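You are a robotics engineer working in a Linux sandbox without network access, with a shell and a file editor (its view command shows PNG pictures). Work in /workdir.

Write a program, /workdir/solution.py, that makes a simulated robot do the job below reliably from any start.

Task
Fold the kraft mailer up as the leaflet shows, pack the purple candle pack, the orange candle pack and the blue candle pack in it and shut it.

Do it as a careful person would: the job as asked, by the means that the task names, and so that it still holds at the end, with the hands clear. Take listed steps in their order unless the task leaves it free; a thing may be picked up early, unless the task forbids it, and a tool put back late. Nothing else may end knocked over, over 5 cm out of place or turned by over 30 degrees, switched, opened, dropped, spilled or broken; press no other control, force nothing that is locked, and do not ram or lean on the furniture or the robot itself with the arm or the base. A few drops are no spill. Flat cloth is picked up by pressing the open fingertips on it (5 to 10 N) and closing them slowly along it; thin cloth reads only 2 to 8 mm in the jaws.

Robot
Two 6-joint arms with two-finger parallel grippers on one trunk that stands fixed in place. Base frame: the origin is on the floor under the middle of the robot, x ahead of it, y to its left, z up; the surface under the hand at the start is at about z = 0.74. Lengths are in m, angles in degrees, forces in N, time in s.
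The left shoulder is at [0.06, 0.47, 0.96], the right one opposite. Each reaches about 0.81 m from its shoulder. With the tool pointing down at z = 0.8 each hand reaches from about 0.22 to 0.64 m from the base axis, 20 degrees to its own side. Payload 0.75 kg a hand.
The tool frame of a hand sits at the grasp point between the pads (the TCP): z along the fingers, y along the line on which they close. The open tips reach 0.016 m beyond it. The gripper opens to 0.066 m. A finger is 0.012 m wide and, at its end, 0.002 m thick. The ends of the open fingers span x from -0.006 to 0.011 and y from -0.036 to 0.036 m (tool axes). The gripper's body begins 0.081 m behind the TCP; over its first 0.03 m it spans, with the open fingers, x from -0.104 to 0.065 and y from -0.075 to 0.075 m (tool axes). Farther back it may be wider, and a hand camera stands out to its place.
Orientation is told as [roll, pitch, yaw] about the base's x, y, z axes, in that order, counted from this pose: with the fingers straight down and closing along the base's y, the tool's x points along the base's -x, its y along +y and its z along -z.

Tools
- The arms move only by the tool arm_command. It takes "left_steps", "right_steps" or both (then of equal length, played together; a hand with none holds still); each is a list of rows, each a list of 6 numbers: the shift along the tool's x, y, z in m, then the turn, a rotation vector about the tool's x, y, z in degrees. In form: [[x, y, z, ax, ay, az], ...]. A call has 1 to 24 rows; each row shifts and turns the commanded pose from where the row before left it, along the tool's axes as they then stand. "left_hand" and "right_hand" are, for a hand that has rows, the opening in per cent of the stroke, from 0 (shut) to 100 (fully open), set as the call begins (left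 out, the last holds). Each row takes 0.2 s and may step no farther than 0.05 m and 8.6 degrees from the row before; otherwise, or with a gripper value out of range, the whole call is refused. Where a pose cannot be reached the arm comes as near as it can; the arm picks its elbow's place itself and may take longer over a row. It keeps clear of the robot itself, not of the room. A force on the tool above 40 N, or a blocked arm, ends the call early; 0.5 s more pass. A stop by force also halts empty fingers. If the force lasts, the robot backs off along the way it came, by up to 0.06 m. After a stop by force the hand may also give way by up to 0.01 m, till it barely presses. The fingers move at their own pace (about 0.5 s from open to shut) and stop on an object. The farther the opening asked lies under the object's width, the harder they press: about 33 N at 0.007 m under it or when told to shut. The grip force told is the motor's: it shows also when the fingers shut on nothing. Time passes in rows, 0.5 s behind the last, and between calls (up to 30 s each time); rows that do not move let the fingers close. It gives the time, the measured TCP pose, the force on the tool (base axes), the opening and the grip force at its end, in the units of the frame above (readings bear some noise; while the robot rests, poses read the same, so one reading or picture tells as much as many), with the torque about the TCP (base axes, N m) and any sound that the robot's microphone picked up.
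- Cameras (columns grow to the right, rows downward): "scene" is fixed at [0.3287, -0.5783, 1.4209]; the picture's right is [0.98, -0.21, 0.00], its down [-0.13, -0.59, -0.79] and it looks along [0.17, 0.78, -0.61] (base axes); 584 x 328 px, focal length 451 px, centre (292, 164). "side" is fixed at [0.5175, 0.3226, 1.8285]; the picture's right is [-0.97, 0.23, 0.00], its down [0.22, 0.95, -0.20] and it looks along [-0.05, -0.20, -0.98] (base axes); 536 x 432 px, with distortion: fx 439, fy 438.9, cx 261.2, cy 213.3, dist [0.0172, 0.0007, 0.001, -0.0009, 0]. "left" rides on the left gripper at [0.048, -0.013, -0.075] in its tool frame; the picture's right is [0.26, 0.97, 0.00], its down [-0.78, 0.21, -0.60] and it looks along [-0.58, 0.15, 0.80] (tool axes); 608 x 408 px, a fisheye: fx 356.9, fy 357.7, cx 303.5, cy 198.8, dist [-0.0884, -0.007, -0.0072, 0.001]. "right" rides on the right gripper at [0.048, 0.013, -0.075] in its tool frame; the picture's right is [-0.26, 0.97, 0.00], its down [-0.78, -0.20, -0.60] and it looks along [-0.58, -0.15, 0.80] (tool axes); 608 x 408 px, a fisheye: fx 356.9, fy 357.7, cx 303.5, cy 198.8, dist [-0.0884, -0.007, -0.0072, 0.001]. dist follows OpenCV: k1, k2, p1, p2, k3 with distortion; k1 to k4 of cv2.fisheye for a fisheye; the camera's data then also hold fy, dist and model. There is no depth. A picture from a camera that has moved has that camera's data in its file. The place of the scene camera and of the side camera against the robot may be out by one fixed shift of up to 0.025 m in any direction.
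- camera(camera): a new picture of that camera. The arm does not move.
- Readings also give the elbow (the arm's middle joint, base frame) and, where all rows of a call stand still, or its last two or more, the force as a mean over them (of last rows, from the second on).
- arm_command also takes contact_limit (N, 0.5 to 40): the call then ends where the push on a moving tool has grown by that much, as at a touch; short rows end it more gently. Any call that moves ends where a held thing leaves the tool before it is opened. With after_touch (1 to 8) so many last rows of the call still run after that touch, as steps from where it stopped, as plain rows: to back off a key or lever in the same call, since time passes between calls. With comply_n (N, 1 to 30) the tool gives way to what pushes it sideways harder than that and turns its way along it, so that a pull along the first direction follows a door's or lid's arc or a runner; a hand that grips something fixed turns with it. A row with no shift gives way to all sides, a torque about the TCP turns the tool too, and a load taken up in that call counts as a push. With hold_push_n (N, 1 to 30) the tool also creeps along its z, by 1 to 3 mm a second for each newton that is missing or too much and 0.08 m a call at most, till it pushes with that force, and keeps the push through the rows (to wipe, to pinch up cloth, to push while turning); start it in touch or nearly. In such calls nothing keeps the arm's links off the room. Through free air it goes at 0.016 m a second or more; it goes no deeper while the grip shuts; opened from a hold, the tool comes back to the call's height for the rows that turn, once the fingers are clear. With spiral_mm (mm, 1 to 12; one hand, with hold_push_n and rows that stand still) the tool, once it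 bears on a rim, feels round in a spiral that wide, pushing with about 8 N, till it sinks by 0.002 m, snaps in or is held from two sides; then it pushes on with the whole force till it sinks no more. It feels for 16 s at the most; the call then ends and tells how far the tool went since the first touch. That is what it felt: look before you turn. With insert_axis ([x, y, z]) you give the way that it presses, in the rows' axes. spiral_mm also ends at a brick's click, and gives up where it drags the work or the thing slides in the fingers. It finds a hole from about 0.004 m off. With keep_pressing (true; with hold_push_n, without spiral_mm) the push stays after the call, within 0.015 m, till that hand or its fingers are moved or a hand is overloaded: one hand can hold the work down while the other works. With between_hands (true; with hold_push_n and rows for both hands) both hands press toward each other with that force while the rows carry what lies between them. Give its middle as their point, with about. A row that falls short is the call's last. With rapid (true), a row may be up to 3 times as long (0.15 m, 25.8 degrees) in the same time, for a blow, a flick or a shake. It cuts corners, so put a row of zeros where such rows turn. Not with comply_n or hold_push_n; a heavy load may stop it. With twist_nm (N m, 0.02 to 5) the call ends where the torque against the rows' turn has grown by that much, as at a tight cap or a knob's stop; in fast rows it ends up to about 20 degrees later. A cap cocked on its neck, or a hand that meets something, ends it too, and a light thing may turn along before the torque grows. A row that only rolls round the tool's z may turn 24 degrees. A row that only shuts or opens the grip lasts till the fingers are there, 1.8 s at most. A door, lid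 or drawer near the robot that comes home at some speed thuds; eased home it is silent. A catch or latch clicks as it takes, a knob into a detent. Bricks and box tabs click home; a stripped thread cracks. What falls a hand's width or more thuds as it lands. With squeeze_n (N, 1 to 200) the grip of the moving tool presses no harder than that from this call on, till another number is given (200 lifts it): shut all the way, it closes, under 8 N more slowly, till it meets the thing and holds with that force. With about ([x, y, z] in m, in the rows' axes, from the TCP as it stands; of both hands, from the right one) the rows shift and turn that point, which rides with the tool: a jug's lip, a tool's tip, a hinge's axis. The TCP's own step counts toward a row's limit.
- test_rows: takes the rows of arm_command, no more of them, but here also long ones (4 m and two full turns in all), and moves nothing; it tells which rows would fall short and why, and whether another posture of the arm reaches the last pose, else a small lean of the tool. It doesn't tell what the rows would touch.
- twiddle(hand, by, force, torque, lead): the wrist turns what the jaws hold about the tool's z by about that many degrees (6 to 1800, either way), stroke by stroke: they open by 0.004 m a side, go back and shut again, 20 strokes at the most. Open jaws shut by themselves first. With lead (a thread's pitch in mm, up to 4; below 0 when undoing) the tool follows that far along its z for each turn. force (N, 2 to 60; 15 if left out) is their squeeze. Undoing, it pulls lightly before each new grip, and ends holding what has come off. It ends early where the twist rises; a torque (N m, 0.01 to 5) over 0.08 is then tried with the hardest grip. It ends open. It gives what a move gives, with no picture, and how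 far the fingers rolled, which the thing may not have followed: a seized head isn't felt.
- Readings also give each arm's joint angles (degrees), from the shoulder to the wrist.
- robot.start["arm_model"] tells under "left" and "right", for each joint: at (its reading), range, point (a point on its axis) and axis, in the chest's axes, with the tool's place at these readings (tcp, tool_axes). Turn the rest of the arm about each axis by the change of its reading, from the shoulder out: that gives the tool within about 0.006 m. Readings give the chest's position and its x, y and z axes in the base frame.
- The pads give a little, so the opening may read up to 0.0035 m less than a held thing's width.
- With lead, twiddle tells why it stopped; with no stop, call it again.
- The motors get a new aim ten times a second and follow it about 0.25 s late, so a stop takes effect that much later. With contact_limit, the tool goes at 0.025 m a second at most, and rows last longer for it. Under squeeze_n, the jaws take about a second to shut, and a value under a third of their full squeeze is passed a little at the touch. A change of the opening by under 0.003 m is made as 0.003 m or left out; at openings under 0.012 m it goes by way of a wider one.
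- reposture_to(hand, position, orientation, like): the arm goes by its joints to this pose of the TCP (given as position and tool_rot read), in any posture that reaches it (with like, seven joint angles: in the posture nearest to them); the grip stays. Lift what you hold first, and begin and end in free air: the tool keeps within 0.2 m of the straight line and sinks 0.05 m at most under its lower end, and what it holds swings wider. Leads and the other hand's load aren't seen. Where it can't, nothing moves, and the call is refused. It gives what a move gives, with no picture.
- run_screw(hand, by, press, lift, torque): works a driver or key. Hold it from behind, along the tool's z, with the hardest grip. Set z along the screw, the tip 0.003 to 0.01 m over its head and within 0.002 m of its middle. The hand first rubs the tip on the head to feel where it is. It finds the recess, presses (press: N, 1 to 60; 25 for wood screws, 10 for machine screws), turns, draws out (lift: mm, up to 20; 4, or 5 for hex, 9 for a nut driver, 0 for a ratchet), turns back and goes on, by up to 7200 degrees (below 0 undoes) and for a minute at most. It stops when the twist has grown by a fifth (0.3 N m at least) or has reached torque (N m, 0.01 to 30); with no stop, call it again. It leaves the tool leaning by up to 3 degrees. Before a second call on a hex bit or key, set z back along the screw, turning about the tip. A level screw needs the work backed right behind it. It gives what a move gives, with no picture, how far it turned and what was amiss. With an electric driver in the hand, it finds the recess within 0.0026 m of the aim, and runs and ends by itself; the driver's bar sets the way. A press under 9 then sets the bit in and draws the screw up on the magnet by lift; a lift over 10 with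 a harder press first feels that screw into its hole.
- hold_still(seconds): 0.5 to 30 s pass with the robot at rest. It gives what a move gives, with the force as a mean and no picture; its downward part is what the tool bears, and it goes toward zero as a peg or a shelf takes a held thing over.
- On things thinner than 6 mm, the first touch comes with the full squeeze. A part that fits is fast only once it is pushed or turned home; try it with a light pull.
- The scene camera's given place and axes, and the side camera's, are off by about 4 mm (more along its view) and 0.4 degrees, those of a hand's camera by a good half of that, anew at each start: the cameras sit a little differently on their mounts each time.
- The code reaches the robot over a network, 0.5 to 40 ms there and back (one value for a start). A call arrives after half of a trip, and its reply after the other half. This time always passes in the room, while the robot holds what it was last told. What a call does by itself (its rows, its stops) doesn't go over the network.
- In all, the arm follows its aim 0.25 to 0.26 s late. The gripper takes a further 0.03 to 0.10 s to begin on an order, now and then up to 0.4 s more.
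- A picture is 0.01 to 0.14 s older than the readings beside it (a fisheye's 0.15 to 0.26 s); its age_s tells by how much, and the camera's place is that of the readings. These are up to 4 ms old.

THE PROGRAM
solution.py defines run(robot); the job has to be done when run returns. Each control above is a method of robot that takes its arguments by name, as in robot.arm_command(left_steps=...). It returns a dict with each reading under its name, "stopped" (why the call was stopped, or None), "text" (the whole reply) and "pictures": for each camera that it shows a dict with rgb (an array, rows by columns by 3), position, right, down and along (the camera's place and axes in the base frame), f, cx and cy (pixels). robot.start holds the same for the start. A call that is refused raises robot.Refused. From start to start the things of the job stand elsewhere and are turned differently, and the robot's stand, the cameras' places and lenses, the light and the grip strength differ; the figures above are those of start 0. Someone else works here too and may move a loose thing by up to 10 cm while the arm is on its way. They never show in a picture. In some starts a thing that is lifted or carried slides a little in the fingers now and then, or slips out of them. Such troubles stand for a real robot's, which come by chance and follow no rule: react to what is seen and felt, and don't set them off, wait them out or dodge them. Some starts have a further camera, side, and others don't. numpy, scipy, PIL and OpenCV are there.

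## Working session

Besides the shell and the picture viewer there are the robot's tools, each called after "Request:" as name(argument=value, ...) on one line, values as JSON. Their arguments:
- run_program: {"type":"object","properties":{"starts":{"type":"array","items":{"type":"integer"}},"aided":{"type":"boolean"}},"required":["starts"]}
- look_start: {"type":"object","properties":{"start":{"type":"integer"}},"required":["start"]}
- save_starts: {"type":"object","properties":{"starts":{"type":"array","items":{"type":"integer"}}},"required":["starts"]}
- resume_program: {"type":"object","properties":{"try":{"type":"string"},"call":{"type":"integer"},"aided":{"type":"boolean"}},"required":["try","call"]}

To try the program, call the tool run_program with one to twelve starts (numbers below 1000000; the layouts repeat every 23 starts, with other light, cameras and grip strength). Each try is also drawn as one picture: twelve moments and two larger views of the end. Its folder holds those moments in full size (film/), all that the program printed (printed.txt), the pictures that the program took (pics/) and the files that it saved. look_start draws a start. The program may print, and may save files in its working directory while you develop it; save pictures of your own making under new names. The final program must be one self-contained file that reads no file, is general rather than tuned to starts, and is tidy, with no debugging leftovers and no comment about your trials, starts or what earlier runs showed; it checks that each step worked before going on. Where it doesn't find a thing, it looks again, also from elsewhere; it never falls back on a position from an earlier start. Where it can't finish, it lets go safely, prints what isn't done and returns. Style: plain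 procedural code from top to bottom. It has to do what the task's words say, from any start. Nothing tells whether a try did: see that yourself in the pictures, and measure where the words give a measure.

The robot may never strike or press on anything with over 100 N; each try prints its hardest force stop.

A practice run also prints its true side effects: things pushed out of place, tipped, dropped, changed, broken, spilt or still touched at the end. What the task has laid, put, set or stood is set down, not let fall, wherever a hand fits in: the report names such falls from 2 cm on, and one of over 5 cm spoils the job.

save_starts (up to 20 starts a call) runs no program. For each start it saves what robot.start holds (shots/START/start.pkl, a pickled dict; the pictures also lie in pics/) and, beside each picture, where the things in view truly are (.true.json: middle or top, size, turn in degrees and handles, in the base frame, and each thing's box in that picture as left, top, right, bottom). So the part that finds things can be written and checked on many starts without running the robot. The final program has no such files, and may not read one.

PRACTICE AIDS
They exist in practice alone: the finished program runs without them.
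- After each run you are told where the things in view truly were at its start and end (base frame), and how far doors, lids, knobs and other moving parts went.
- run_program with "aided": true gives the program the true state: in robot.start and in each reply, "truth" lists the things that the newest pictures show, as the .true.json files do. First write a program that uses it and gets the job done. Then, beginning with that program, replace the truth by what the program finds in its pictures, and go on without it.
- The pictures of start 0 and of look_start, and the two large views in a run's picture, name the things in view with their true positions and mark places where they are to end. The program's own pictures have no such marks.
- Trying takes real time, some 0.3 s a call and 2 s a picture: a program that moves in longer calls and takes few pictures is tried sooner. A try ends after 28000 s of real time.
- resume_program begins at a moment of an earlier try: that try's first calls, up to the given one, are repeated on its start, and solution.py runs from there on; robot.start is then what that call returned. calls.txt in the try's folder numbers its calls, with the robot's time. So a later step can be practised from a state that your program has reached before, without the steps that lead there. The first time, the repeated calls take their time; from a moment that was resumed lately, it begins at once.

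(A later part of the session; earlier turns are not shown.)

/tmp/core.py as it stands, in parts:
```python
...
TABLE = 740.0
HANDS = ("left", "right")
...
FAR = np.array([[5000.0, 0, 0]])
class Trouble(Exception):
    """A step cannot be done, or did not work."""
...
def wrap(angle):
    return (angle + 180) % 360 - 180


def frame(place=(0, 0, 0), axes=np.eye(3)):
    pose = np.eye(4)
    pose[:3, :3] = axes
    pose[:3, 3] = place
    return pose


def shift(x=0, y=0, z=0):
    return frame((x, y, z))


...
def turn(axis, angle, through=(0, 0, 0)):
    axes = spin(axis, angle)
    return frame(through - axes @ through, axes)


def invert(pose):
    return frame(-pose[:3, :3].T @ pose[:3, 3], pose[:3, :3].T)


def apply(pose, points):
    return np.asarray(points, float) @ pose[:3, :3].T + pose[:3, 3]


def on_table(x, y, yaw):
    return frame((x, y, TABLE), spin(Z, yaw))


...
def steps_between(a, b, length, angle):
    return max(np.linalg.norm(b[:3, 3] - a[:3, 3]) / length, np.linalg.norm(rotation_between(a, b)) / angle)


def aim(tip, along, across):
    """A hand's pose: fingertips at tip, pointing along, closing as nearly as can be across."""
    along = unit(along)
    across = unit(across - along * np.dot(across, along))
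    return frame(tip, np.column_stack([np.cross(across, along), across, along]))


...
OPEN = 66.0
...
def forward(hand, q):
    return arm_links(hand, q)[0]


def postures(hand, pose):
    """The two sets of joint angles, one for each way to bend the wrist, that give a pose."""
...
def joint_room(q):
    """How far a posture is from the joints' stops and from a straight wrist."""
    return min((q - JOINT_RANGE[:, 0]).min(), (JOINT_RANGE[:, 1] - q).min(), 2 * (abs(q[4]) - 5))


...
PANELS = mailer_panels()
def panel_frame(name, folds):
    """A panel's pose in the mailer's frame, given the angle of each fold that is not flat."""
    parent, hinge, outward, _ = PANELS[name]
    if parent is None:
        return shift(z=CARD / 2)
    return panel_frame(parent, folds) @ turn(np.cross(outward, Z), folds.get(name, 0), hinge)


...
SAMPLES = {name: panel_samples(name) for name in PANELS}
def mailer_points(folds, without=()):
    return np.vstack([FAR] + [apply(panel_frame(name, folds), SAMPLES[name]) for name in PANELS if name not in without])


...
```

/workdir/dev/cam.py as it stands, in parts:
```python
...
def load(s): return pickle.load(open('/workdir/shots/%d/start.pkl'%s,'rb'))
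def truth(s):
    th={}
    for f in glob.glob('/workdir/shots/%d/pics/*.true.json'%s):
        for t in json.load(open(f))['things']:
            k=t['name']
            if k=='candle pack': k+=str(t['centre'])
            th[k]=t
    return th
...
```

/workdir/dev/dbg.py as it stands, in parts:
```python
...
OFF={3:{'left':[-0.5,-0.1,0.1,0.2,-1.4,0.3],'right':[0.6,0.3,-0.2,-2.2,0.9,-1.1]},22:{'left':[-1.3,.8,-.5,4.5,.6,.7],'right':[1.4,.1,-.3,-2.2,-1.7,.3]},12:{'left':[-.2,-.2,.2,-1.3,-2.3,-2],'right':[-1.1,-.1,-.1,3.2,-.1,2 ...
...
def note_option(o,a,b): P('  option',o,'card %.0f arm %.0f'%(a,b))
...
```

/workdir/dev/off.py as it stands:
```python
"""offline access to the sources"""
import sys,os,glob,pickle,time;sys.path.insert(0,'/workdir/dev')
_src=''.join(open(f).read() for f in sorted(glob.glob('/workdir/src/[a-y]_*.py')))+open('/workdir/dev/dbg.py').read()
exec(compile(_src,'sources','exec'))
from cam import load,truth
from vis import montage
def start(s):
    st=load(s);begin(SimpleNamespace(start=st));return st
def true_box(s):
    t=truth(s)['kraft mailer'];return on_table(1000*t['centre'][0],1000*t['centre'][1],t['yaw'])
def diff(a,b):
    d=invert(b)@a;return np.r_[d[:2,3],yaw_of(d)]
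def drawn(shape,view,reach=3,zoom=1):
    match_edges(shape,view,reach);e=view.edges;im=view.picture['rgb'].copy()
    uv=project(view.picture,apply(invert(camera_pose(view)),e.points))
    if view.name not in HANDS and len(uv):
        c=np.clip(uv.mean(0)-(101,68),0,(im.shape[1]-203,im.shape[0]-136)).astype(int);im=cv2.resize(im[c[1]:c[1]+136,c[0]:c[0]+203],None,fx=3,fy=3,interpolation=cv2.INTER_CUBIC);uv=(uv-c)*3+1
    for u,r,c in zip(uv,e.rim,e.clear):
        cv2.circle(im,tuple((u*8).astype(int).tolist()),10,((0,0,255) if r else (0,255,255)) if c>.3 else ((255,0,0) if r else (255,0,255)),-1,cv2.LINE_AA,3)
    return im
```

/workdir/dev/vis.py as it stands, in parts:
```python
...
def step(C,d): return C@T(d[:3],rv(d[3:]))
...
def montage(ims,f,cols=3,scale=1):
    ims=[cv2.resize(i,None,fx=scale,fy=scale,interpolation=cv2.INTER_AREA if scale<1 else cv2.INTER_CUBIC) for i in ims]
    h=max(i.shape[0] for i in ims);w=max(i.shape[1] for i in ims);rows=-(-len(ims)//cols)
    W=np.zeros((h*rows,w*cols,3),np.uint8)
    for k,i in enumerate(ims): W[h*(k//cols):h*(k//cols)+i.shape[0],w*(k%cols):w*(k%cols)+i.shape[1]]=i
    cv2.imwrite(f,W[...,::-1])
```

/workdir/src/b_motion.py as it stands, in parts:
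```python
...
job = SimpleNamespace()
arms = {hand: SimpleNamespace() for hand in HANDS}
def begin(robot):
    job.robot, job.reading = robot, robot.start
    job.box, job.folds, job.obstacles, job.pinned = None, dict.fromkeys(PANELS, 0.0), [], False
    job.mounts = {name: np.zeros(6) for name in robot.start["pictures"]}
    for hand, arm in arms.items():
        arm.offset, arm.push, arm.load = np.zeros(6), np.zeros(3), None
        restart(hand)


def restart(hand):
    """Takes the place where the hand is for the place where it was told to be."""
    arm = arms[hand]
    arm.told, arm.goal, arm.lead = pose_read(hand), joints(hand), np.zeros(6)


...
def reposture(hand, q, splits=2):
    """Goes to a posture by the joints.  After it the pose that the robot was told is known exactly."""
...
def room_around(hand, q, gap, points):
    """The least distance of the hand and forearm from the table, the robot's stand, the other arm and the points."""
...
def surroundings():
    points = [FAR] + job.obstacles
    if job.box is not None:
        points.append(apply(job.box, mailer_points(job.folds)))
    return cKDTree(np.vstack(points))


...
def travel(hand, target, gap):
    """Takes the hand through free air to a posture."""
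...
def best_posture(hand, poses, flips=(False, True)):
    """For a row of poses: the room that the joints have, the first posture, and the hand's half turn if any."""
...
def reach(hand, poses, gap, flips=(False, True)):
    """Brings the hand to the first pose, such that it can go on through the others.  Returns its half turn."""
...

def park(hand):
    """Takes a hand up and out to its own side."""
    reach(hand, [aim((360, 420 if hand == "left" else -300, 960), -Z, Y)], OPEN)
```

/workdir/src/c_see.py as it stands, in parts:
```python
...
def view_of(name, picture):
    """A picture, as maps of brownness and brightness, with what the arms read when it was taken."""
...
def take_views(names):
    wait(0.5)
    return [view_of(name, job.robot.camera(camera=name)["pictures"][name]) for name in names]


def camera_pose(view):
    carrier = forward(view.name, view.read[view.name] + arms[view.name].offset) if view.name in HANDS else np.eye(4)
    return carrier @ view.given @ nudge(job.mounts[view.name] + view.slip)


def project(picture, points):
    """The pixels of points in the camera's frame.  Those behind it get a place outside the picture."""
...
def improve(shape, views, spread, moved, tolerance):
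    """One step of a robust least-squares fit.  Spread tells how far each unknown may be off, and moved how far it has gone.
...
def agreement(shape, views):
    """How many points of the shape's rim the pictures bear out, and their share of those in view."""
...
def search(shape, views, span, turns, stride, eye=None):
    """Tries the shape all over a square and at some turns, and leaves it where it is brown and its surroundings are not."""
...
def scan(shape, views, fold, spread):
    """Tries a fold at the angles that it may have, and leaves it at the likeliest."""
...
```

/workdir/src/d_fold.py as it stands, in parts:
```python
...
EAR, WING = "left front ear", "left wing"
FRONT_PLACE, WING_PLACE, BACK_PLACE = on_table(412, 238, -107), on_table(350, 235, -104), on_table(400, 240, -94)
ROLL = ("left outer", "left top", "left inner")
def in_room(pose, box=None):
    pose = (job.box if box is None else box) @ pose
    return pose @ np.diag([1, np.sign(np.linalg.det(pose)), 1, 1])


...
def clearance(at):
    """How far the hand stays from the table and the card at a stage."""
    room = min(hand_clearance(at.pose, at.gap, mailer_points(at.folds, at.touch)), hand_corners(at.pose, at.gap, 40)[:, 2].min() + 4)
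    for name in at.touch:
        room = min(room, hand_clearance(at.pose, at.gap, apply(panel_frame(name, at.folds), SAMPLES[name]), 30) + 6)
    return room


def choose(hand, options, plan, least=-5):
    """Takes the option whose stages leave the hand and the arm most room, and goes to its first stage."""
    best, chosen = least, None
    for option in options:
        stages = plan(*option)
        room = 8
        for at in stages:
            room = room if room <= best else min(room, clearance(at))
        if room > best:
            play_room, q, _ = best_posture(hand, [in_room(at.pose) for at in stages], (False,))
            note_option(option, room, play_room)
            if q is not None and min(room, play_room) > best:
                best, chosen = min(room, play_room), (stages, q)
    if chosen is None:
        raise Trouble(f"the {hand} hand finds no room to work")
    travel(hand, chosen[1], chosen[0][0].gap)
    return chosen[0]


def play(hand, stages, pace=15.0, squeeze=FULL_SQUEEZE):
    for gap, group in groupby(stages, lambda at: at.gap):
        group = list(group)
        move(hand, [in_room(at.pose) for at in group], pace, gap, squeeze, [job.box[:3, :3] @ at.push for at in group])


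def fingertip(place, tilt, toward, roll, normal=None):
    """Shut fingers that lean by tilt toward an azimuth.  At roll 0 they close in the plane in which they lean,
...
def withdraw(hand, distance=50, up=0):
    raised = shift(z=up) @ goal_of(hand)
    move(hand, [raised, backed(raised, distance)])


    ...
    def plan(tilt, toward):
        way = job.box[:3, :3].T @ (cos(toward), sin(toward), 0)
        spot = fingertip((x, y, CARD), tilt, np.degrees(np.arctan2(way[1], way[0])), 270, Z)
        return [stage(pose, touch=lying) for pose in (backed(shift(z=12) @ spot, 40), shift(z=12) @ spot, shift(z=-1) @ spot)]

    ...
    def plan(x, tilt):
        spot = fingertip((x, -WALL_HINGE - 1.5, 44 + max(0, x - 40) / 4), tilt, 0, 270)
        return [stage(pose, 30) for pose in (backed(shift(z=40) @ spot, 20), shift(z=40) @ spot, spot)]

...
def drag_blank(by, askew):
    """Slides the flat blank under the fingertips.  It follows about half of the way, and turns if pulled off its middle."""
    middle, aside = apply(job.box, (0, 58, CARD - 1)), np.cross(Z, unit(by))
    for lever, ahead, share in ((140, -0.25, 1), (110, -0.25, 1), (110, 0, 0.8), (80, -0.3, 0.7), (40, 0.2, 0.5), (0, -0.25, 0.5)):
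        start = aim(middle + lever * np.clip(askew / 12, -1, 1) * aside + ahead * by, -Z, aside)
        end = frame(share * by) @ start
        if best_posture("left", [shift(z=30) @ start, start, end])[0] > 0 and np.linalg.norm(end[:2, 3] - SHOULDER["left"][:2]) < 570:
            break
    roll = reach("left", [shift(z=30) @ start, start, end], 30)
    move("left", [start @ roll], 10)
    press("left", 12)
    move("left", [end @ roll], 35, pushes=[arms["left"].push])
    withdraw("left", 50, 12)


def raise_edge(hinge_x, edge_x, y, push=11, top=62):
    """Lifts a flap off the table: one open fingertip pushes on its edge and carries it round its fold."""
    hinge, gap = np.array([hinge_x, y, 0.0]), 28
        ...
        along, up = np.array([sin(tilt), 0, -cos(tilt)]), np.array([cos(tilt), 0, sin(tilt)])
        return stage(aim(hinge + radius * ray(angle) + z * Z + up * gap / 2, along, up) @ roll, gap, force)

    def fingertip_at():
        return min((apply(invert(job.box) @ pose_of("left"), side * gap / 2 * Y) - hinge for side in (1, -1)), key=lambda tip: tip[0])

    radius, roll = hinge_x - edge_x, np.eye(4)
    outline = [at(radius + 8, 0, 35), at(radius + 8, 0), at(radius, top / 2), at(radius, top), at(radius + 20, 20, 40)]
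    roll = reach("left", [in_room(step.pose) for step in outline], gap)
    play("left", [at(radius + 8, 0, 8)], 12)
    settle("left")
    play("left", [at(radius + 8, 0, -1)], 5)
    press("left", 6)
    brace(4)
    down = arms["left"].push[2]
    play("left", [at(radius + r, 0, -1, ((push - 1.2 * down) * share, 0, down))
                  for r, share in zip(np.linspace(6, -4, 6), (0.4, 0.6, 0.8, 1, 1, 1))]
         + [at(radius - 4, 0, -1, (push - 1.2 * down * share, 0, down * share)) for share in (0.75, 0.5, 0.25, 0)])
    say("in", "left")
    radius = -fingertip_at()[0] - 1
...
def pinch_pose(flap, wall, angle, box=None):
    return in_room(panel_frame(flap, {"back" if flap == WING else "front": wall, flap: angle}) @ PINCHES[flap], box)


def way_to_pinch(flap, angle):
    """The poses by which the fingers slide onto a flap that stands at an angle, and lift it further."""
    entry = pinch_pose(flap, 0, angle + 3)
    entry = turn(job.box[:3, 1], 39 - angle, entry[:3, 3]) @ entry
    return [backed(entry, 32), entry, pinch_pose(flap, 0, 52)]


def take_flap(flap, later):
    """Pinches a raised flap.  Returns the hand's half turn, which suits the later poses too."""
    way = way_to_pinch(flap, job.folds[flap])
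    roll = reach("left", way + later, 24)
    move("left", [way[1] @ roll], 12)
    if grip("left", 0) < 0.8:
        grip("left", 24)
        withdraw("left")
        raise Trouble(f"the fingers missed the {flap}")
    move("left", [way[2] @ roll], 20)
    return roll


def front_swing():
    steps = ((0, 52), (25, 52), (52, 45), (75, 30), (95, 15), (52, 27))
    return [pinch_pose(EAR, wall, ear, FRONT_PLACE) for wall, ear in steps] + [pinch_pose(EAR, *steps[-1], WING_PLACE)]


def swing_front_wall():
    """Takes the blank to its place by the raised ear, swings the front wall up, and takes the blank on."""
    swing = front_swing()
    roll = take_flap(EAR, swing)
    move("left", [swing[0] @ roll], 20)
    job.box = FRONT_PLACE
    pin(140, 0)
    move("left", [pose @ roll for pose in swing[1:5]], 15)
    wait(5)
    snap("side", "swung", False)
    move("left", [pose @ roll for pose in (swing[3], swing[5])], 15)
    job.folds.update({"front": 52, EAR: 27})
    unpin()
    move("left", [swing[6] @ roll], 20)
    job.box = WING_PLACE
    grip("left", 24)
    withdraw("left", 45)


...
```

View /workdir/m1.png

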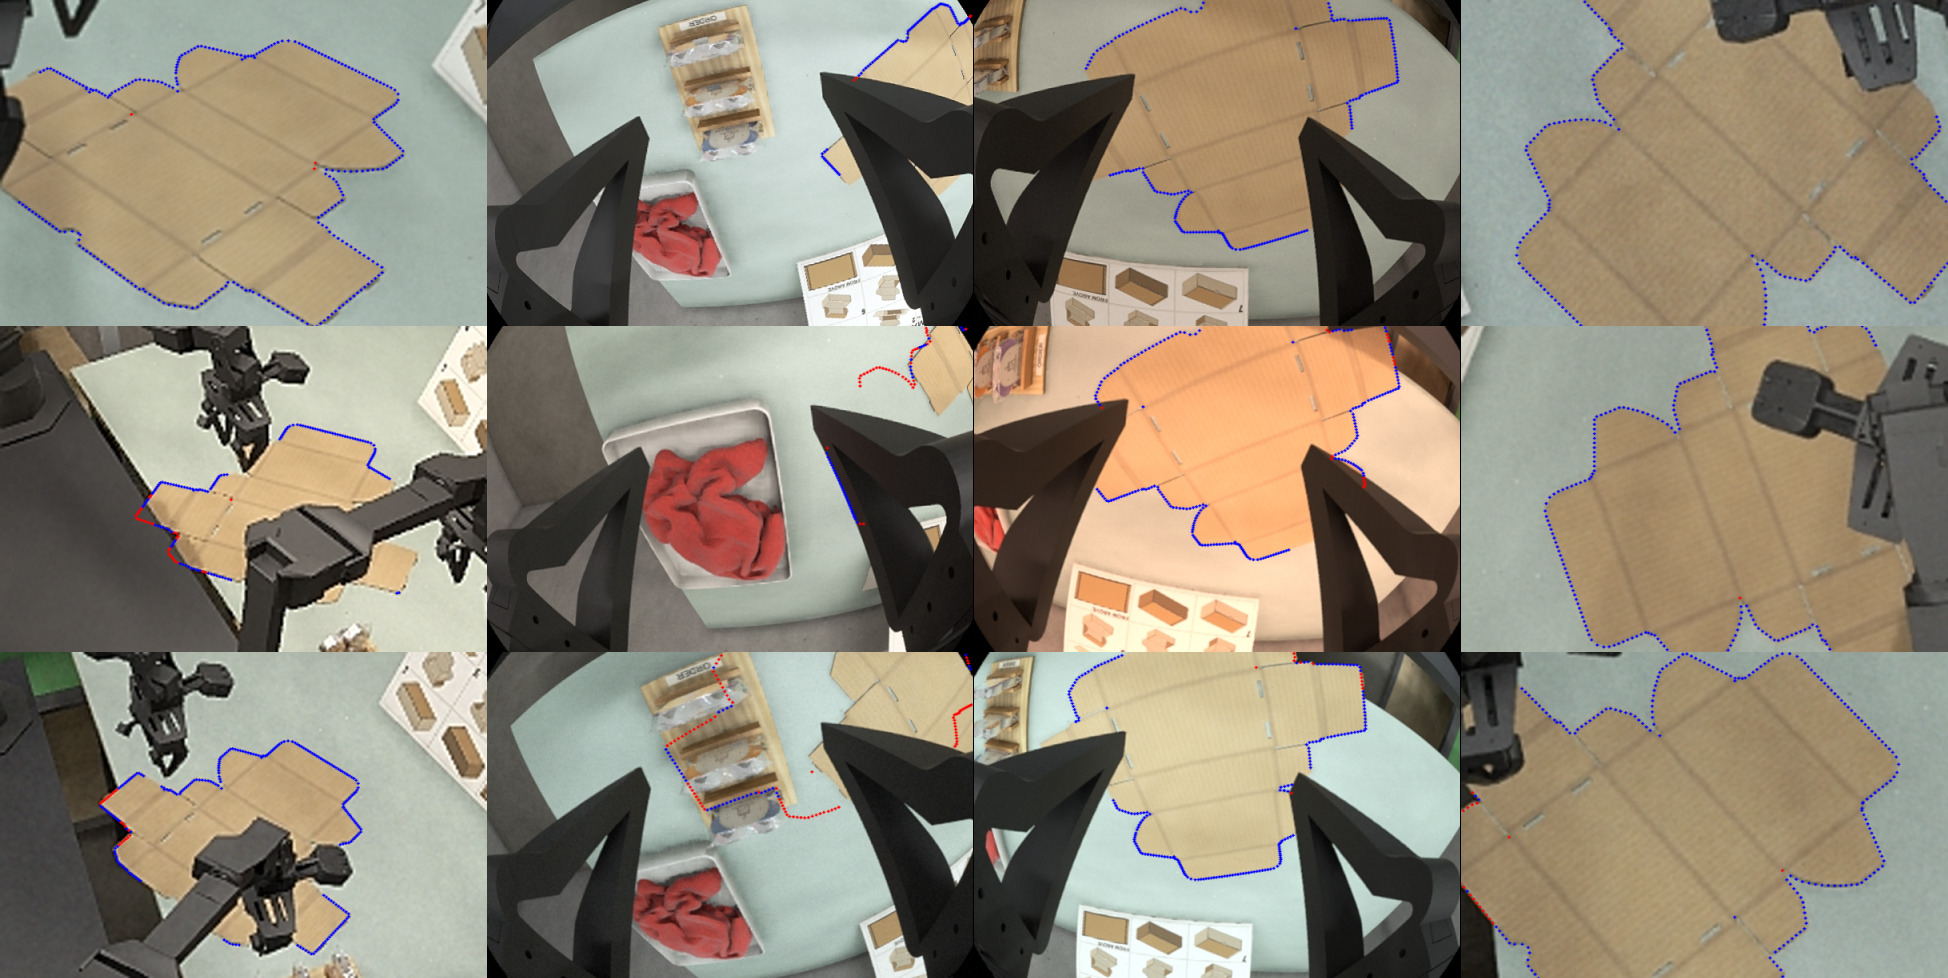

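```bash
cd /workdir; cat > src/c_tune.py <<'E'


# ---------------------------------------------------------------- calibrating
# The flat blank is the pattern by which the joints' offsets and the cameras' true places are found.

FINGER_CORNERS = np.array([[6.3, 34.1, 0], [6.3, -34.1, 0]])
FLAT = dict.fromkeys(PANELS, 0.0)


def fixed_cameras():
    return [name for name in job.mounts if name not in HANDS]


def looking(eye, target, roll):
    """The hand's pose that has its camera at eye, and the target in the clear part of the picture."""
    return aim(eye, np.subtract(target, eye), Y) @ turn(Z, roll) @ turn(Y, 24) @ shift(-46, 0, 93)


def view_postures(hand, eyes, target, rolls=range(0, 360, 45)):
    """The postures in which the hand sees a target from one of some places."""
    points = surroundings()
    return [q for eye, roll in product(eyes, rolls) for q in postures(hand, looking(eye, target, roll))
            if joint_room(q) > 12 and room_around(hand, q, OPEN, points) > 25]


def match_blank(view, pose, span):
    """Finds the blank in one picture, whose camera may be far from where it is thought to be.  Returns its pose, or None."""
    blank = SimpleNamespace(model=MAILER, pose=pose, folds=FLAT)
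    search(blank, [view], span, range(0, 360, 6) if span > 100 else range(-12, 13, 3), 14, pose[:3, 3] + 5000 * Z)
    fit(blank, [view], {"pose": (15, 15, 5)}, (16, 10, 6, 4, 3), np.repeat([10, 3 if view.name in HANDS else 0.4], 3))
    count, share = agreement(blank, [view])
    view.slip[:] = 0
    return blank.pose if count > 90 and share > 0.7 else None


def find_blank():
    """Looks for the blank with every camera, and from other places if none sees it."""
    for eye in (None, (330, 330, 1080), (330, 60, 1080), (480, 200, 1080)):
        if eye is not None:
            for q in view_postures("left", [eye], (430, 180, TABLE))[:1]:
                travel("left", q, OPEN)
        for name in ("left", *fixed_cameras()):
            pose = match_blank(take_views([name])[0], on_table(400, 90, 0), 250)
            if pose is not None:
                return pose
    raise Trouble("the blank is not to be seen")


def seat_camera(views):
    """Shifts a hand's camera on its mount till the open fingertips are where its pictures show them."""
    view = views[0]
    light = cv2.resize(np.exp(np.percentile([each.light for each in views], 75, axis=0)), None, fx=3, fy=3)
    found = []
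    for corner in FINGER_CORNERS:
        pixel, beyond = project(view.picture, apply(invert(view.given), [corner, corner + (1, -0.009 * corner[1], 0.3)]))
        origin = (3 * pixel).astype(int) - 75
        patch = light[origin[1]:origin[1] + 150, origin[0]:origin[0] + 150]
        dark = np.argwhere(patch < np.percentile(patch, (3, 70)).mean())[:, ::-1]
        found.append((origin + dark[np.argmax(dark @ (beyond - pixel))] - 1) / 3)

    def misses(motion):
        return np.r_[(project(view.picture, apply(invert(view.given), FINGER_CORNERS) - motion) - found).ravel(), motion / 4]

    job.mounts[view.name][:3] = least_squares(misses, np.zeros(3)).x


def tour(hand, count):
    """Pictures of the blank from postures that differ as much as can be."""
    side = 1 if hand == "left" else -1
    middle = apply(job.box, (0, 50, 0))
    eyes = [(x, middle[1] + side * y, z) for x, y, z in product((290, 400, 510), (-70, 70, 200), (980, 1050))]
    choices = np.array(view_postures(hand, eyes, middle))
    novelty, views = 1000 - np.abs(choices - arms[hand].goal).max(1), []
    for _ in range(2 * count):
        q = choices[novelty.argmax()]
        novelty = np.minimum(novelty, np.linalg.norm((choices - q) * (4, 3, 3, 0.6, 1, 0.4), axis=1))
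        try:
            travel(hand, q, OPEN)
        except Trouble:
            continue
        views += [view for view in take_views([hand]) if match_blank(view, job.box, 56) is not None]
        if len(views) == count:
            break
    park(hand)
    return views


def solve_calibration(views):
    """Finds the joints' offsets, the cameras' places and the blank's pose that agree with all the pictures."""
    blank = SimpleNamespace(model=MAILER, pose=job.box, folds=FLAT)
    spread = {"pose": np.array([30, 30, 8.0]), **{("mount", name): np.repeat([15, 0.5], 3) for name in fixed_cameras()}}
    for hand in HANDS:
        seat_camera([view for view in views if view.name == hand])
        spread["arm", hand], spread["mount", hand] = np.array([1.5, 1, 1, 3, 2.5, 2.5]), np.array([0.6, 0.6, 1, 0.25, 0.25, 0.25])
    spread.update({("slip", index): STEADY for index in range(len(views))})
    moved = {}
    for tolerance in (40, 15, 5, 2, 1, 1):
        improve(blank, views, spread, moved, tolerance)
    job.box = blank.pose
    return max(np.abs(view.slip / STEADY).max() for view in views)
E
cat > /tmp/t2.py <<'E'
exec(open('/workdir/dev/off.py').read())
rng=np.random.default_rng(0)
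work={'left':[(330,300,770),(400,400,760),(380,250,800),(450,250,850)],'right':[(380,50,760),(370,100,790),(400,-200,800)]}
for s in (3,12,22):
    st=start(s);L=pickle.load(open('/workdir/runs/005_start%d/log.pkl'%s,'rb'));L=L['log'] if isinstance(L,dict) else L
    V=[];box=true_box(s)
    for l in L:
        job.reading=l['read'];v=view_of(l['cam'],l['pic'])
        if match_blank(v,box,56) is not None: V.append(v)
    Q={h:[q for p in work[h] for t,a,r in product((0,45),(90,135) if h=='left' else (-110,),(0,90,270)) for q in postures(h,fingertip(p,t,a,r)) if joint_room(q)>5] for h in HANDS}
    def run(views):
        for h in HANDS: arms[h].offset[:]=0
        for m in job.mounts.values(): m[:]=0
        for v in views: v.slip[:]=0
        job.box=box@shift(8,-8)@turn(Z,3);w=solve_calibration(views)
        return w,{h:np.array([apply(invert(job.box),forward(h,q+arms[h].offset)[:3,3]) for q in Q[h]]) for h in HANDS}
    t0=time.time();w,ref=run(V)
    print(s,len(V),len(L),'slip %.1f'%w,diff(job.box,box),[arms[h].offset for h in HANDS],job.mounts,'%.1fs'%(time.time()-t0))
    print('   slips',np.array([v.slip/STEADY for v in V]).std(0),' OFF vs ref',[np.sqrt(((np.array([apply(invert(box),forward(h,q+OFF[s][h])[:3,3]) for q in Q[h]])-ref[h])**2).mean(0)) for h in HANDS])
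    for n in (5,8):
        E=[]
        for k in range(5):
            sub=[v for v in V if v.name not in HANDS]
            for h in HANDS: c=[v for v in V if v.name==h];sub+=[c[i] for i in rng.permutation(len(c))[:n]]
            w,r=run(sub);E.append(np.vstack([r[h]-ref[h] for h in HANDS]))
        print('   n',n,np.sqrt((np.vstack(E)**2).mean(0)),np.abs(np.vstack(E)).max(0))
E
sed -i '/^FLAT = dict/d' src/d_fold.py; python3 /tmp/t2.py 2>&1 | sed -E 's/ +/ /g; s/array//g'
```

```text
3 44 50 slip 0.8 [ 4.1023 0.061 -0.299 ] [([-0.4279, -0.1928, 0.122 , 0.0329, -1.401 , 0.5399]), ([ 0.011 , 0.2096, 0.0411, -1.9742, 0.7058, -1.0543])] {'scene': ([ 0.33 , 11.4924, -7.6646, -0.3445, -0.0119, 0.0764]), 'right': ([ 1.6174, -0.1447, -3.6891, -0.2539, -0.2401, -0.2802]), 'left': ([ 0.0982, -0.1786, 4.4524, -0.1216, 0.0476, 0.1755]), 'side': ([ 9.7043, -13.9751, -4.064 , 0.1636, 0.0918, 0.7978])} 1.8s
 slips [0.302 0.2913 0.2782 0.3114 0.3643 0.3133] OFF vs ref [([4.9818, 0.6636, 0.6225]), ([1.6615, 0.9105, 0.483 ])]
 n 5 [0.6321 0.6631 0.4923] [2.0857 1.8204 1.8683]
 n 8 [0.5397 0.5392 0.325 ] [1.2057 1.1848 0.814 ]
12 41 50 slip 0.8 [ 6.2666 4.9953 -0.6046] [([ 0.3457, -0.1688, 0.0847, -1.2745, -2.263 , -1.8255]), ([-1.7876, -0.19 , -0.0076, 3.2164, -0.1031, 1.8375])] {'scene': ([-8.6722, 0.9093, -6.9236, 0.1447, 0.0513, 0.0429]), 'right': ([-1.3699, 1.3653, 3.1605, -0.1041, 0.1057, 0.1217]), 'left': ([ 2.9553, 0.47 , -2.9409, 0.0164, 0.0541, 0.0595]), 'side': ([-7.2236, -1.5242, -3.197 , -0.0148, 0.3235, 0.2015])} 1.7s
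 slips [0.2943 0.2722 0.2486 0.2751 0.3237 0.269 ] OFF vs ref [([8.7251, 3.4826, 0.2285]), ([0.7639, 1.6898, 0.3461])]
 n 5 [0.3604 0.4846 0.4114] [1.4862 2.2074 1.2734]
 n 8 [0.3895 0.372 0.3155] [1.1463 1.2065 1.0878]
22 42 50 slip 1.4 [-0.5148 5.2355 0.1791] [([-0.6308, 0.4598, -0.3841, 4.1179, 0.4857, 0.7127]), ([ 1.1432, 0.5664, -1.1354, -1.9847, -1.4648, 0.5015])] {'scene': ([ 1.1831, 13.9125, -12.118 , -0.0169, -0.1241, -0.4876]), 'right': ([-3.5007, -1.119 , 6.9396, -0.3421, 0.0691, 0.0478]), 'left': ([-0.8911, -1.063 , -3.0854, -0.1963, 0.1926, 0.1549]), 'side': ([16.9998, 2.1716, -0.9546, 0.1932, -0.112 , -0.2585])} 1.7s
 slips [0.3555 0.4417 0.3832 0.5236 0.4068 0.4692] OFF vs ref [([0.5826, 0.8752, 1.9698]), ([2.1867, 1.0279, 0.5112])]
 n 5 [1.3739 1.1385 0.7057] [4.2749 3.0902 2.1825]
 n 8 [0.5159 0.7384 0.324 ] [1.4024 1.5848 0.9215]
```

```bash
cd /workdir; cat > /tmp/t3.py <<'E'
exec(open('/workdir/dev/off.py').read())
def blot_mailer(view):
    camera = camera_pose(view)
    for name in PANELS:
        pixels = project(view.picture, apply(invert(camera) @ job.box @ panel_frame(name, job.folds), SAMPLES[name]))
        hull = cv2.convexHull(pixels.astype(np.int32))
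        cv2.fillConvexPoly(view.brown, hull, np.nan)
        cv2.polylines(view.brown, [hull], True, np.nan, 5)
ims=[]
for s in range(23):
    st=start(s);V={n:view_of(n,p) for n,p in st['pictures'].items()};row=[];t=truth(s).get('order rack') or dict(centre=[0,0],yaw=0)
    T0=on_table(1000*t['centre'][0],1000*t['centre'][1],t['yaw'])
    for n in ('scene','right','side'):
        job.box=true_box(s);b=SimpleNamespace(model=MAILER,pose=job.box,folds=dict(FLAT))
        p=match_blank(V[n],job.box,56)
        if p is not None: job.box=p
        blot_mailer(V[n])
        sh=SimpleNamespace(model=RACK,pose=on_table(400,-190,0),folds={})
        search(sh,[V[n]],210,range(0,180,5),7,np.array([400,-190,5000.]))
        fit(sh,[V[n]],{'pose':(15,15,5)},(10,6,4,3),slip=np.array([5,5,5,2,2,2.]) if n in HANDS else STEADY)
        a=agreement(sh,[V[n]]);d=diff(sh.pose,T0);d[2]=wrap(2*d[2])/2;row.append('%s %s %d %.2f'%(n[:2],d.round().astype(int),*a))
        if s in(0,3,12,17): ims.append(drawn(sh,V[n]))
    print(s,' | '.join(row))
montage(ims,'/workdir/m1.png',3,.8)
E
python3 /tmp/t3.py 2>&1 | sed -E 's/ +/ /g'
```

```text
0 sc [8 1 0] 59 0.71 | ri [-1 -3 -2] 112 0.88 | si [24 5 0] 120 0.94
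1 sc [ 2 -15 0] 106 0.83 | ri [-7 -4 1] 99 0.81 | si [ -8 -10 1] 124 0.97
2 sc [-16 -1 0] 101 0.96 | ri [28 6 6] 54 0.75 | si [-16 1 0] 121 0.95
3 sc [-20 -21 0] 78 0.90 | ri [-289 -90 -73] 37 0.53 | si [-10 -17 1] 113 0.88
4 sc [-12 0 0] 119 0.93 | ri [10 18 6] 104 0.81 | si [-15 -13 0] 113 0.98
5 sc [-15 0 0] 69 0.81 | ri [ 0 76 0] 65 0.51 | si [-19 7 0] 121 0.95
6 sc [ 368 -159 -86] 83 0.88 | ri [ 373 -150 -85] 105 0.82 | si [ 373 -141 -85] 97 0.93
7 sc [ 41 -15 1] 105 0.82 | ri [-4 1 1] 69 0.70 | si [ 15 -16 0] 70 0.93
8 sc [-6 -7 0] 50 0.93 | ri [-14 5 0] 81 0.63 | si [ -7 -13 -1] 81 0.91
9 sc [130 260 -13] 11 0.55 | ri [11 79 -3] 65 0.51 | si [-9 19 -1] 98 0.92
10 sc [-5 19 0] 82 1.00 | ri [-16 51 0] 63 0.60 | si [ 6 21 0] 92 0.91
11 sc [11 35 0] 56 0.89 | ri [7 4 3] 102 0.80 | si [-10 14 -1] 85 0.92
12 sc [11 13 -1] 121 0.95 | ri [2 3 3] 95 0.80 | si [ 7 9 -1] 72 0.96
13 sc [ 4 -16 0] 60 0.91 | ri [145 248 -26] 24 0.19 | si [-12 -15 1] 47 0.92
14 sc [-1 5 -1] 31 0.34 | ri [2 1 0] 94 0.83 | si [ 3 13 0] 88 1.00
15 sc [27 -6 0] 27 1.00 | ri [145 264 3] 42 0.42 | si [23 -6 0] 95 0.95
16 sc [-16 -9 0] 95 0.95 | ri [-67 247 18] 19 0.31 | si [-19 -2 1] 128 1.00
17 sc [ -1 -21 0] 79 0.78 | ri [-14 -27 0] 93 0.85 | si [ 0 -8 0] 102 0.97
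18 sc [ 23 -12 0] 105 0.82 | ri [-1 20 -1] 63 0.82 | si [ 8 -14 0] 115 0.92
19 sc [-23 -7 1] 65 1.00 | ri [32 5 0] 100 0.78 | si [-10 0 0] 112 0.93
20 sc [ 7 14 1] 64 0.78 | ri [16 14 3] 79 0.73 | si [ 9 12 0] 80 0.98
21 sc [-3 18 0] 111 0.87 | ri [0 7 6] 59 0.66 | si [15 17 0] 76 0.97
22 sc [-21 12 0] 49 1.00 | ri [ -5 -56 -2] 42 0.79 | si [-19 6 1] 125 0.98
```

View /workdir/m1.png

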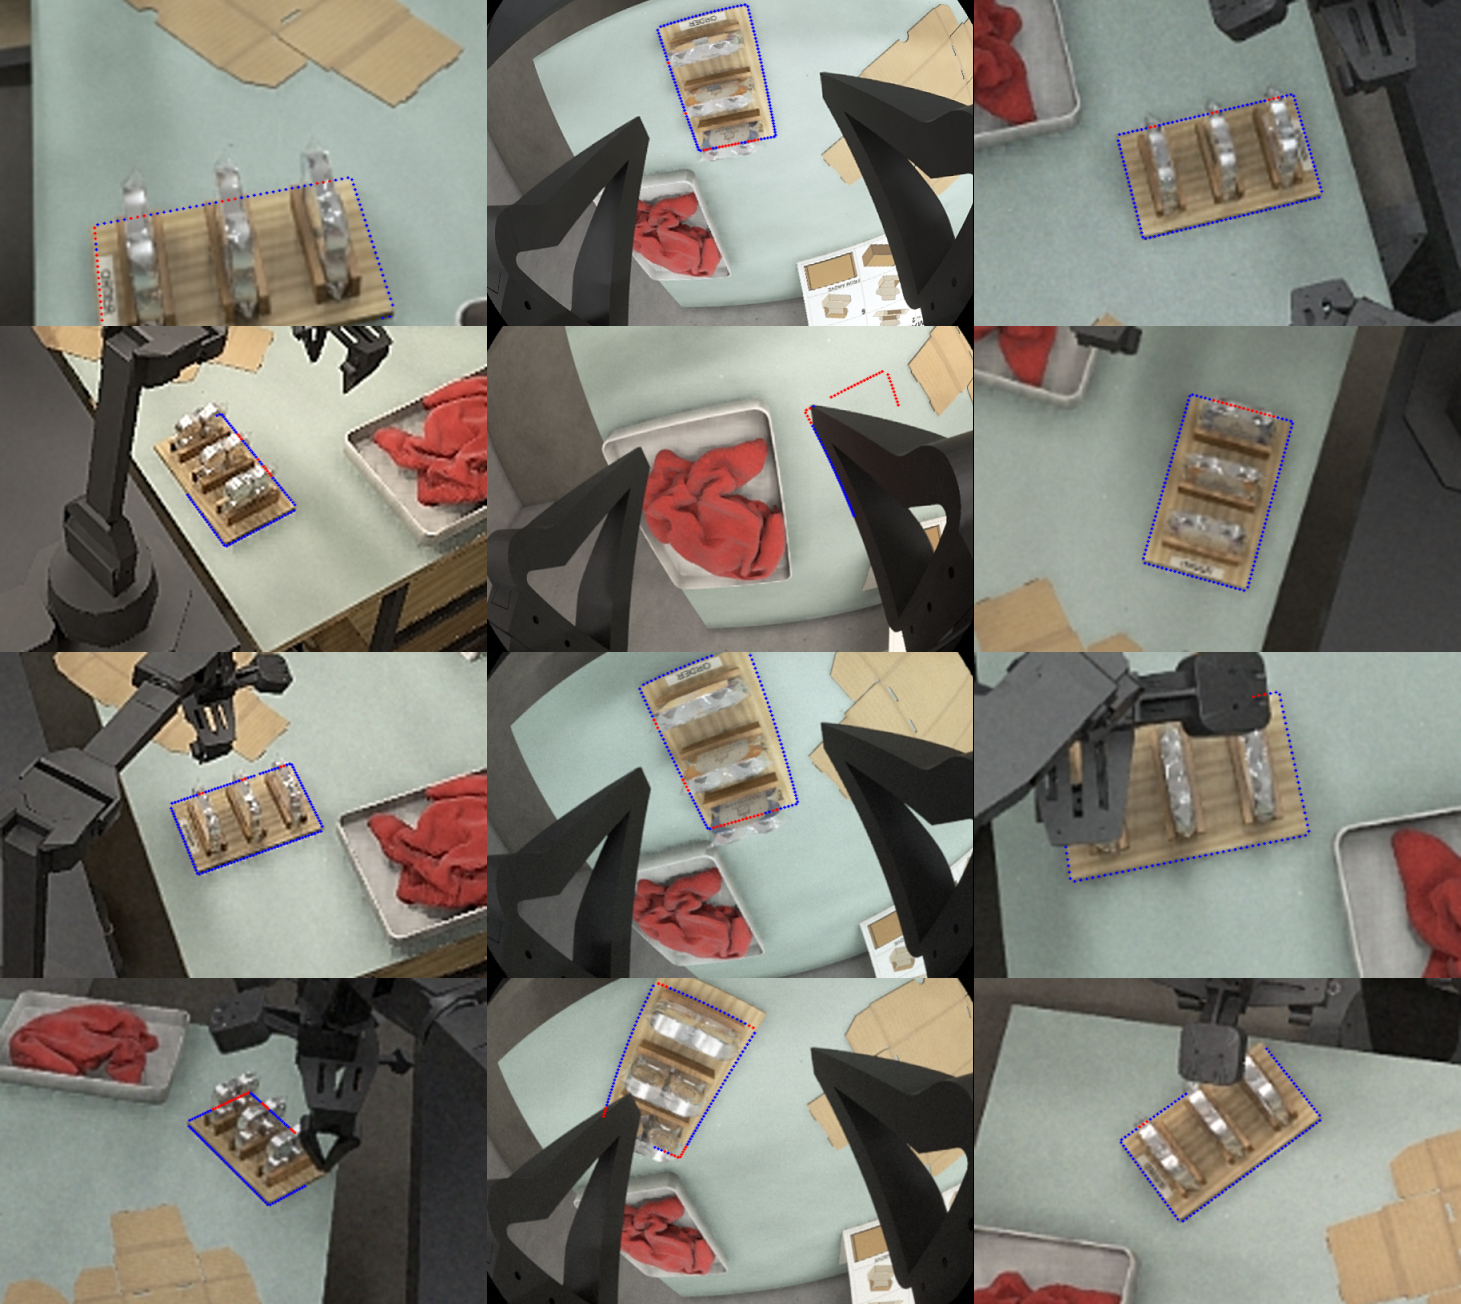

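```bash
cd /workdir; cp -r src /tmp/src_before_vision; python3 - <<'E'
import re
# motion: park moves to the seeing part
s=open('src/b_motion.py').read()
s=s[:s.index('\n\ndef park(hand)')]
s=s.replace('''    job.box, job.folds, job.obstacles, job.pinned = None, dict.fromkeys(PANELS, 0.0), [], False
''','''    job.box, job.folds, job.pinned = None, dict.fromkeys(PANELS, 0.0), False
    job.obstacles = np.array(list(product(range(240, 700, 25), range(-500, 500, 25), (TABLE + 90,))))
''')
s=s.replace("points = [FAR] + job.obstacles","points = [job.obstacles]")
open('src/b_motion.py','w').write(s)

s=open('src/c_tune.py').read()
s=s.replace("    park(hand)\n    return views","    park(hand)\n    return views")
s+='''

def calibrate():
    """Calibrates from a tour of each hand, and starts again if the blank was moved meanwhile."""
    for hand in HANDS:
        reposture(hand, arms[hand].goal)
    for _ in range(3):
        job.box = find_blank()
        park("right")
        views = tour("left", 8) + tour("right", 8)
        views += [view for view in take_views(fixed_cameras()) if match_blank(view, job.box, 56) is not None]
        if min(sum(view.name == hand for view in views) for hand in HANDS) >= 5 and solve_calibration(views) < 3:
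            for hand in HANDS:
                restart(hand)
                reposture(hand, arms[hand].goal)
            return
        for values in (*job.mounts.values(), *(arm.offset for arm in arms.values())):
            values[:] = 0
    raise Trouble("the arms and cameras cannot be calibrated")


# ---------------------------------------------------------------- keeping track of things

# places for the cameras of hands that only watch, from the middle of the mailer
VANTAGES = {"left": ((-20, 200, 290), (-70, 90, 320), (50, 130, 320)), "right": ((-40, -270, 280), (-70, -200, 320), (30, -330, 260))}
RACK_POINTS = np.array([(x, y, 9.5) for x, y in product(range(-60, 61, 10), range(-100, 101, 10))]
                       + list(product(range(-44, 45, 11), range(-72, 73, 16), (35, 60, 87))))
SLOTS = (-64, 0, 64)


def watch(hand, eyes, target):
    """Takes a hand to the first of some places from which it can see a target."""
    for eye in eyes:
        for q in sorted(view_postures(hand, [eye], target), key=lambda q: np.abs(q - arms[hand].goal).max() + 60 * (q[4] * arms[hand].goal[4] < 0)):
            if np.abs(q - arms[hand].goal).max() < 3:
                return
            try:
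                return travel(hand, q, OPEN)
            except Trouble:
                continue
    raise Trouble(f"the {hand} hand finds no place to look from")


def park(hand, choice=0):
    """Takes a hand out of the way, to where it sees the mailer."""
    watch(hand, job.box[:3, 3] + np.roll(VANTAGES[hand], -choice, 0), job.box[:3, 3] + 40 * Z)


def locate_mailer(views, doubts):
    """Updates the mailer's pose and the folds in doubt, given by how much each may be off.  Tells whether the pictures fit."""
    loose = {name: 2.5 for name, angle in job.folds.items() if angle}
    stayed, moved = (SimpleNamespace(model=MAILER, pose=job.box, folds=dict(job.folds)) for _ in range(2))
    search(moved, views, 120, range(-30, 31, 5), 10)
    scores = []
    for shape in (stayed, moved):
        fit(shape, views, {"pose": (10, 10, 4)}, (12, 8, 5))
        scores.append(agreement(shape, views)[0])
    mailer = moved if scores[1] > 1.1 * scores[0] + 10 else stayed
    for fold, spread in doubts.items():
        scan(mailer, views, fold, spread)
    fit(mailer, views, {"pose": (5, 5, 2), **loose, **doubts}, (6, 4, 3))
    count, share = agreement(mailer, views)
    if count < 50 or share < 0.65:
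        return False
    job.box = mailer.pose
    job.folds.update({fold: mailer.folds[fold] for fold in doubts})
    return True


def cameras_on_mailer():
    return fixed_cameras() + ["left"] + ["right"] * (not job.pinned)


def look(doubts={}):
    """Finds the mailer's pose and the folds in doubt, from more than one place if need be."""
    views = []
    for choice in range(3):
        park("left", choice)
        if not job.pinned:
            park("right", choice)
        views += take_views(cameras_on_mailer())
        if locate_mailer(views, doubts):
            return
    raise Trouble("the mailer does not look as it should")


def blot_mailer(view):
    """Takes the mailer out of a picture."""
    for name in PANELS:
        pose = invert(camera_pose(view)) @ job.box @ panel_frame(name, job.folds)
        hull = cv2.convexHull(project(view.picture, apply(pose, SAMPLES[name])).astype(np.int32))
        cv2.fillConvexPoly(view.brown, hull, np.nan)
        cv2.polylines(view.brown, [hull], True, np.nan, 5)


def locate_rack(views, pose, span):
    rack = SimpleNamespace(model=RACK, pose=pose, folds={})
    for view in views:
        blot_mailer(view)
    search(rack, views, span, range(-90, 90, 5), 7, pose[:3, 3] + 5000 * Z)
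    fit(rack, views, {"pose": (15, 15, 5)}, (10, 6, 4, 3))
    return rack


def find_rack():
    """Looks for the rack from afar, and then from straight above, where no pack hides its edges."""
    for x, y in ((380, -190), (330, -330), (470, -80)):
        watch("right", [(x - 40, y - 30, 1080), (x - 70, y - 60, 1050)], (x, y, TABLE))
        rack = locate_rack(take_views(fixed_cameras() + ["right"]), on_table(x, y, 0), 230)
        middle = rack.pose[:3, 3]
        watch("right", [middle + (0, 0, 300), middle + (-25, -25, 290), middle + (-60, -60, 290)], middle)
        views = take_views(["right"])
        rack = locate_rack(views, rack.pose, 110)
        count, share = agreement(rack, views)
        if count > 70 and share > 0.8:
            job.rack, job.obstacles = rack.pose, apply(rack.pose, RACK_POINTS)
            return views[0]
    raise Trouble("the rack is not to be seen")


def station(x, y, yaw):
    """The place nearest to a wanted one at which the mailer stands clear of the rack."""
    rack, points = cKDTree(job.obstacles[:, :2]), mailer_points(job.folds)
    changes = sorted(product((0, -12), (0, 8, 16, 24), (0, -4, -8)), key=lambda change: np.abs(change) @ (1, 1.5, 2))
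    places = [on_table(*np.add((x, y, yaw), change)) for change in changes]
    return max(places, key=lambda place: min(8, rack.query(apply(place, points[points[:, 2] < 90])[:, :2])[0].min()))
'''
open('src/c_tune.py','w').write(s)

s=open('src/d_fold.py').read()
s=s.replace("FRONT_PLACE, WING_PLACE, BACK_PLACE = on_table(412, 238, -107), on_table(350, 235, -104), on_table(400, 240, -94)","FRONT_PLACE, WING_PLACE, BACK_PLACE = (412, 238, -107), (350, 235, -104), (400, 240, -94)")
a=s.index('def choose(');b=s.index('def play(')
s=s[:a]+'''def best_option(hand, options, plan, least):
    """The stages of the option that leaves the hand and the arm most room, and the posture to begin them in."""
    best, chosen = least, None
    for option in options:
        stages = plan(*option)
        room = 8
        for at in stages:
            room = room if room <= best else min(room, clearance(at))
        if room > best:
            play_room, q, _ = best_posture(hand, [in_room(at.pose) for at in stages], (False,))
            note_option(option, room, play_room)
            if q is not None and min(room, play_room) > best:
                best, chosen = min(room, play_room), (stages, q)
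    if chosen is None:
        raise Trouble(f"the {hand} hand finds no room to work")
    return chosen


def still_there(hand):
    """Looks at the mailer once more from where the hand has arrived, and tells whether it is still where it was."""
    before = job.box
    if not locate_mailer(take_views(fixed_cameras() + [hand]), {}):
        look()
        return False
    return steps_between(before, job.box, 8, 3) < 1


def choose(hand, options, plan, least=-5):
    """Takes the hand to the first stage of the best option.  Returns its stages."""
    options = list(options)
    for _ in range(3):
        stages, q = best_option(hand, options, plan, least)
        travel(hand, q, stages[0].gap)
        if still_there(hand):
            break
    return stages


'''+s[b:]
s=s.replace('''    roll = reach("left", [shift(z=30) @ start, start, end], 30)
''','''    roll = reach("left", [shift(z=30) @ start, start, end], 30)
    if not still_there("left"):
        return
''')
s=s.replace('''    withdraw("left", 50, 12)


def raise_edge''','''    withdraw("left", 50, 12)
    job.box = frame(0.5 * share * by) @ job.box


def raise_edge''')
s=s.replace('''    roll = reach("left", [in_room(step.pose) for step in outline], gap)
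''','''    roll = reach("left", [in_room(step.pose) for step in outline], gap)
    if not still_there("left"):
        raise Trouble("the blank has moved")
''')
s=s.replace('''    roll = reach("left", way + later, 24)
    move''','''    roll = reach("left", way + later, 24)
    if not still_there("left"):
        raise Trouble("the blank has moved")
    way = way_to_pinch(flap, job.folds[flap])
    move''')
s=s.replace('''    return [pinch_pose(EAR, wall, ear, FRONT_PLACE) for wall, ear in steps] + [pinch_pose(EAR, *steps[-1], WING_PLACE)]''','''    return [pinch_pose(EAR, wall, ear, station(*FRONT_PLACE)) for wall, ear in steps] + [pinch_pose(EAR, *steps[-1], station(*WING_PLACE))]''')
s=s.replace("job.box = FRONT_PLACE","job.box = station(*FRONT_PLACE)").replace("job.box = WING_PLACE","job.box = station(*WING_PLACE)")
open('src/d_fold.py','w').write(s)
E
grep -n "def swing_front_wall" -A45 src/d_fold.py | head -5; ls runs/081_start12/pics | head -5; head -5 runs/081_start12/calls.txt | cut -c1-200; df -h /workdir | tail -1; du -sh runs
```

```text
242:def swing_front_wall():
243-    """Takes the blank to its place by the raised ear, swings the front wall up, and takes the blank on."""
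244-    swing = front_swing()
245-    roll = take_flap(EAR, swing)
246-    move("left", [swing[0] @ roll], 20)
627_side.json
627_side.png
635_scene.json
635_scene.png
637_scene.json
1 1.5 s reposture_to
2 2.7 s reposture_to
3 6.9 s arm_command
4 7.6 s reposture_to
5 8.9 s arm_command
/dev/vda        252G  3.3G   78G   4% /
1.7G	runs
```

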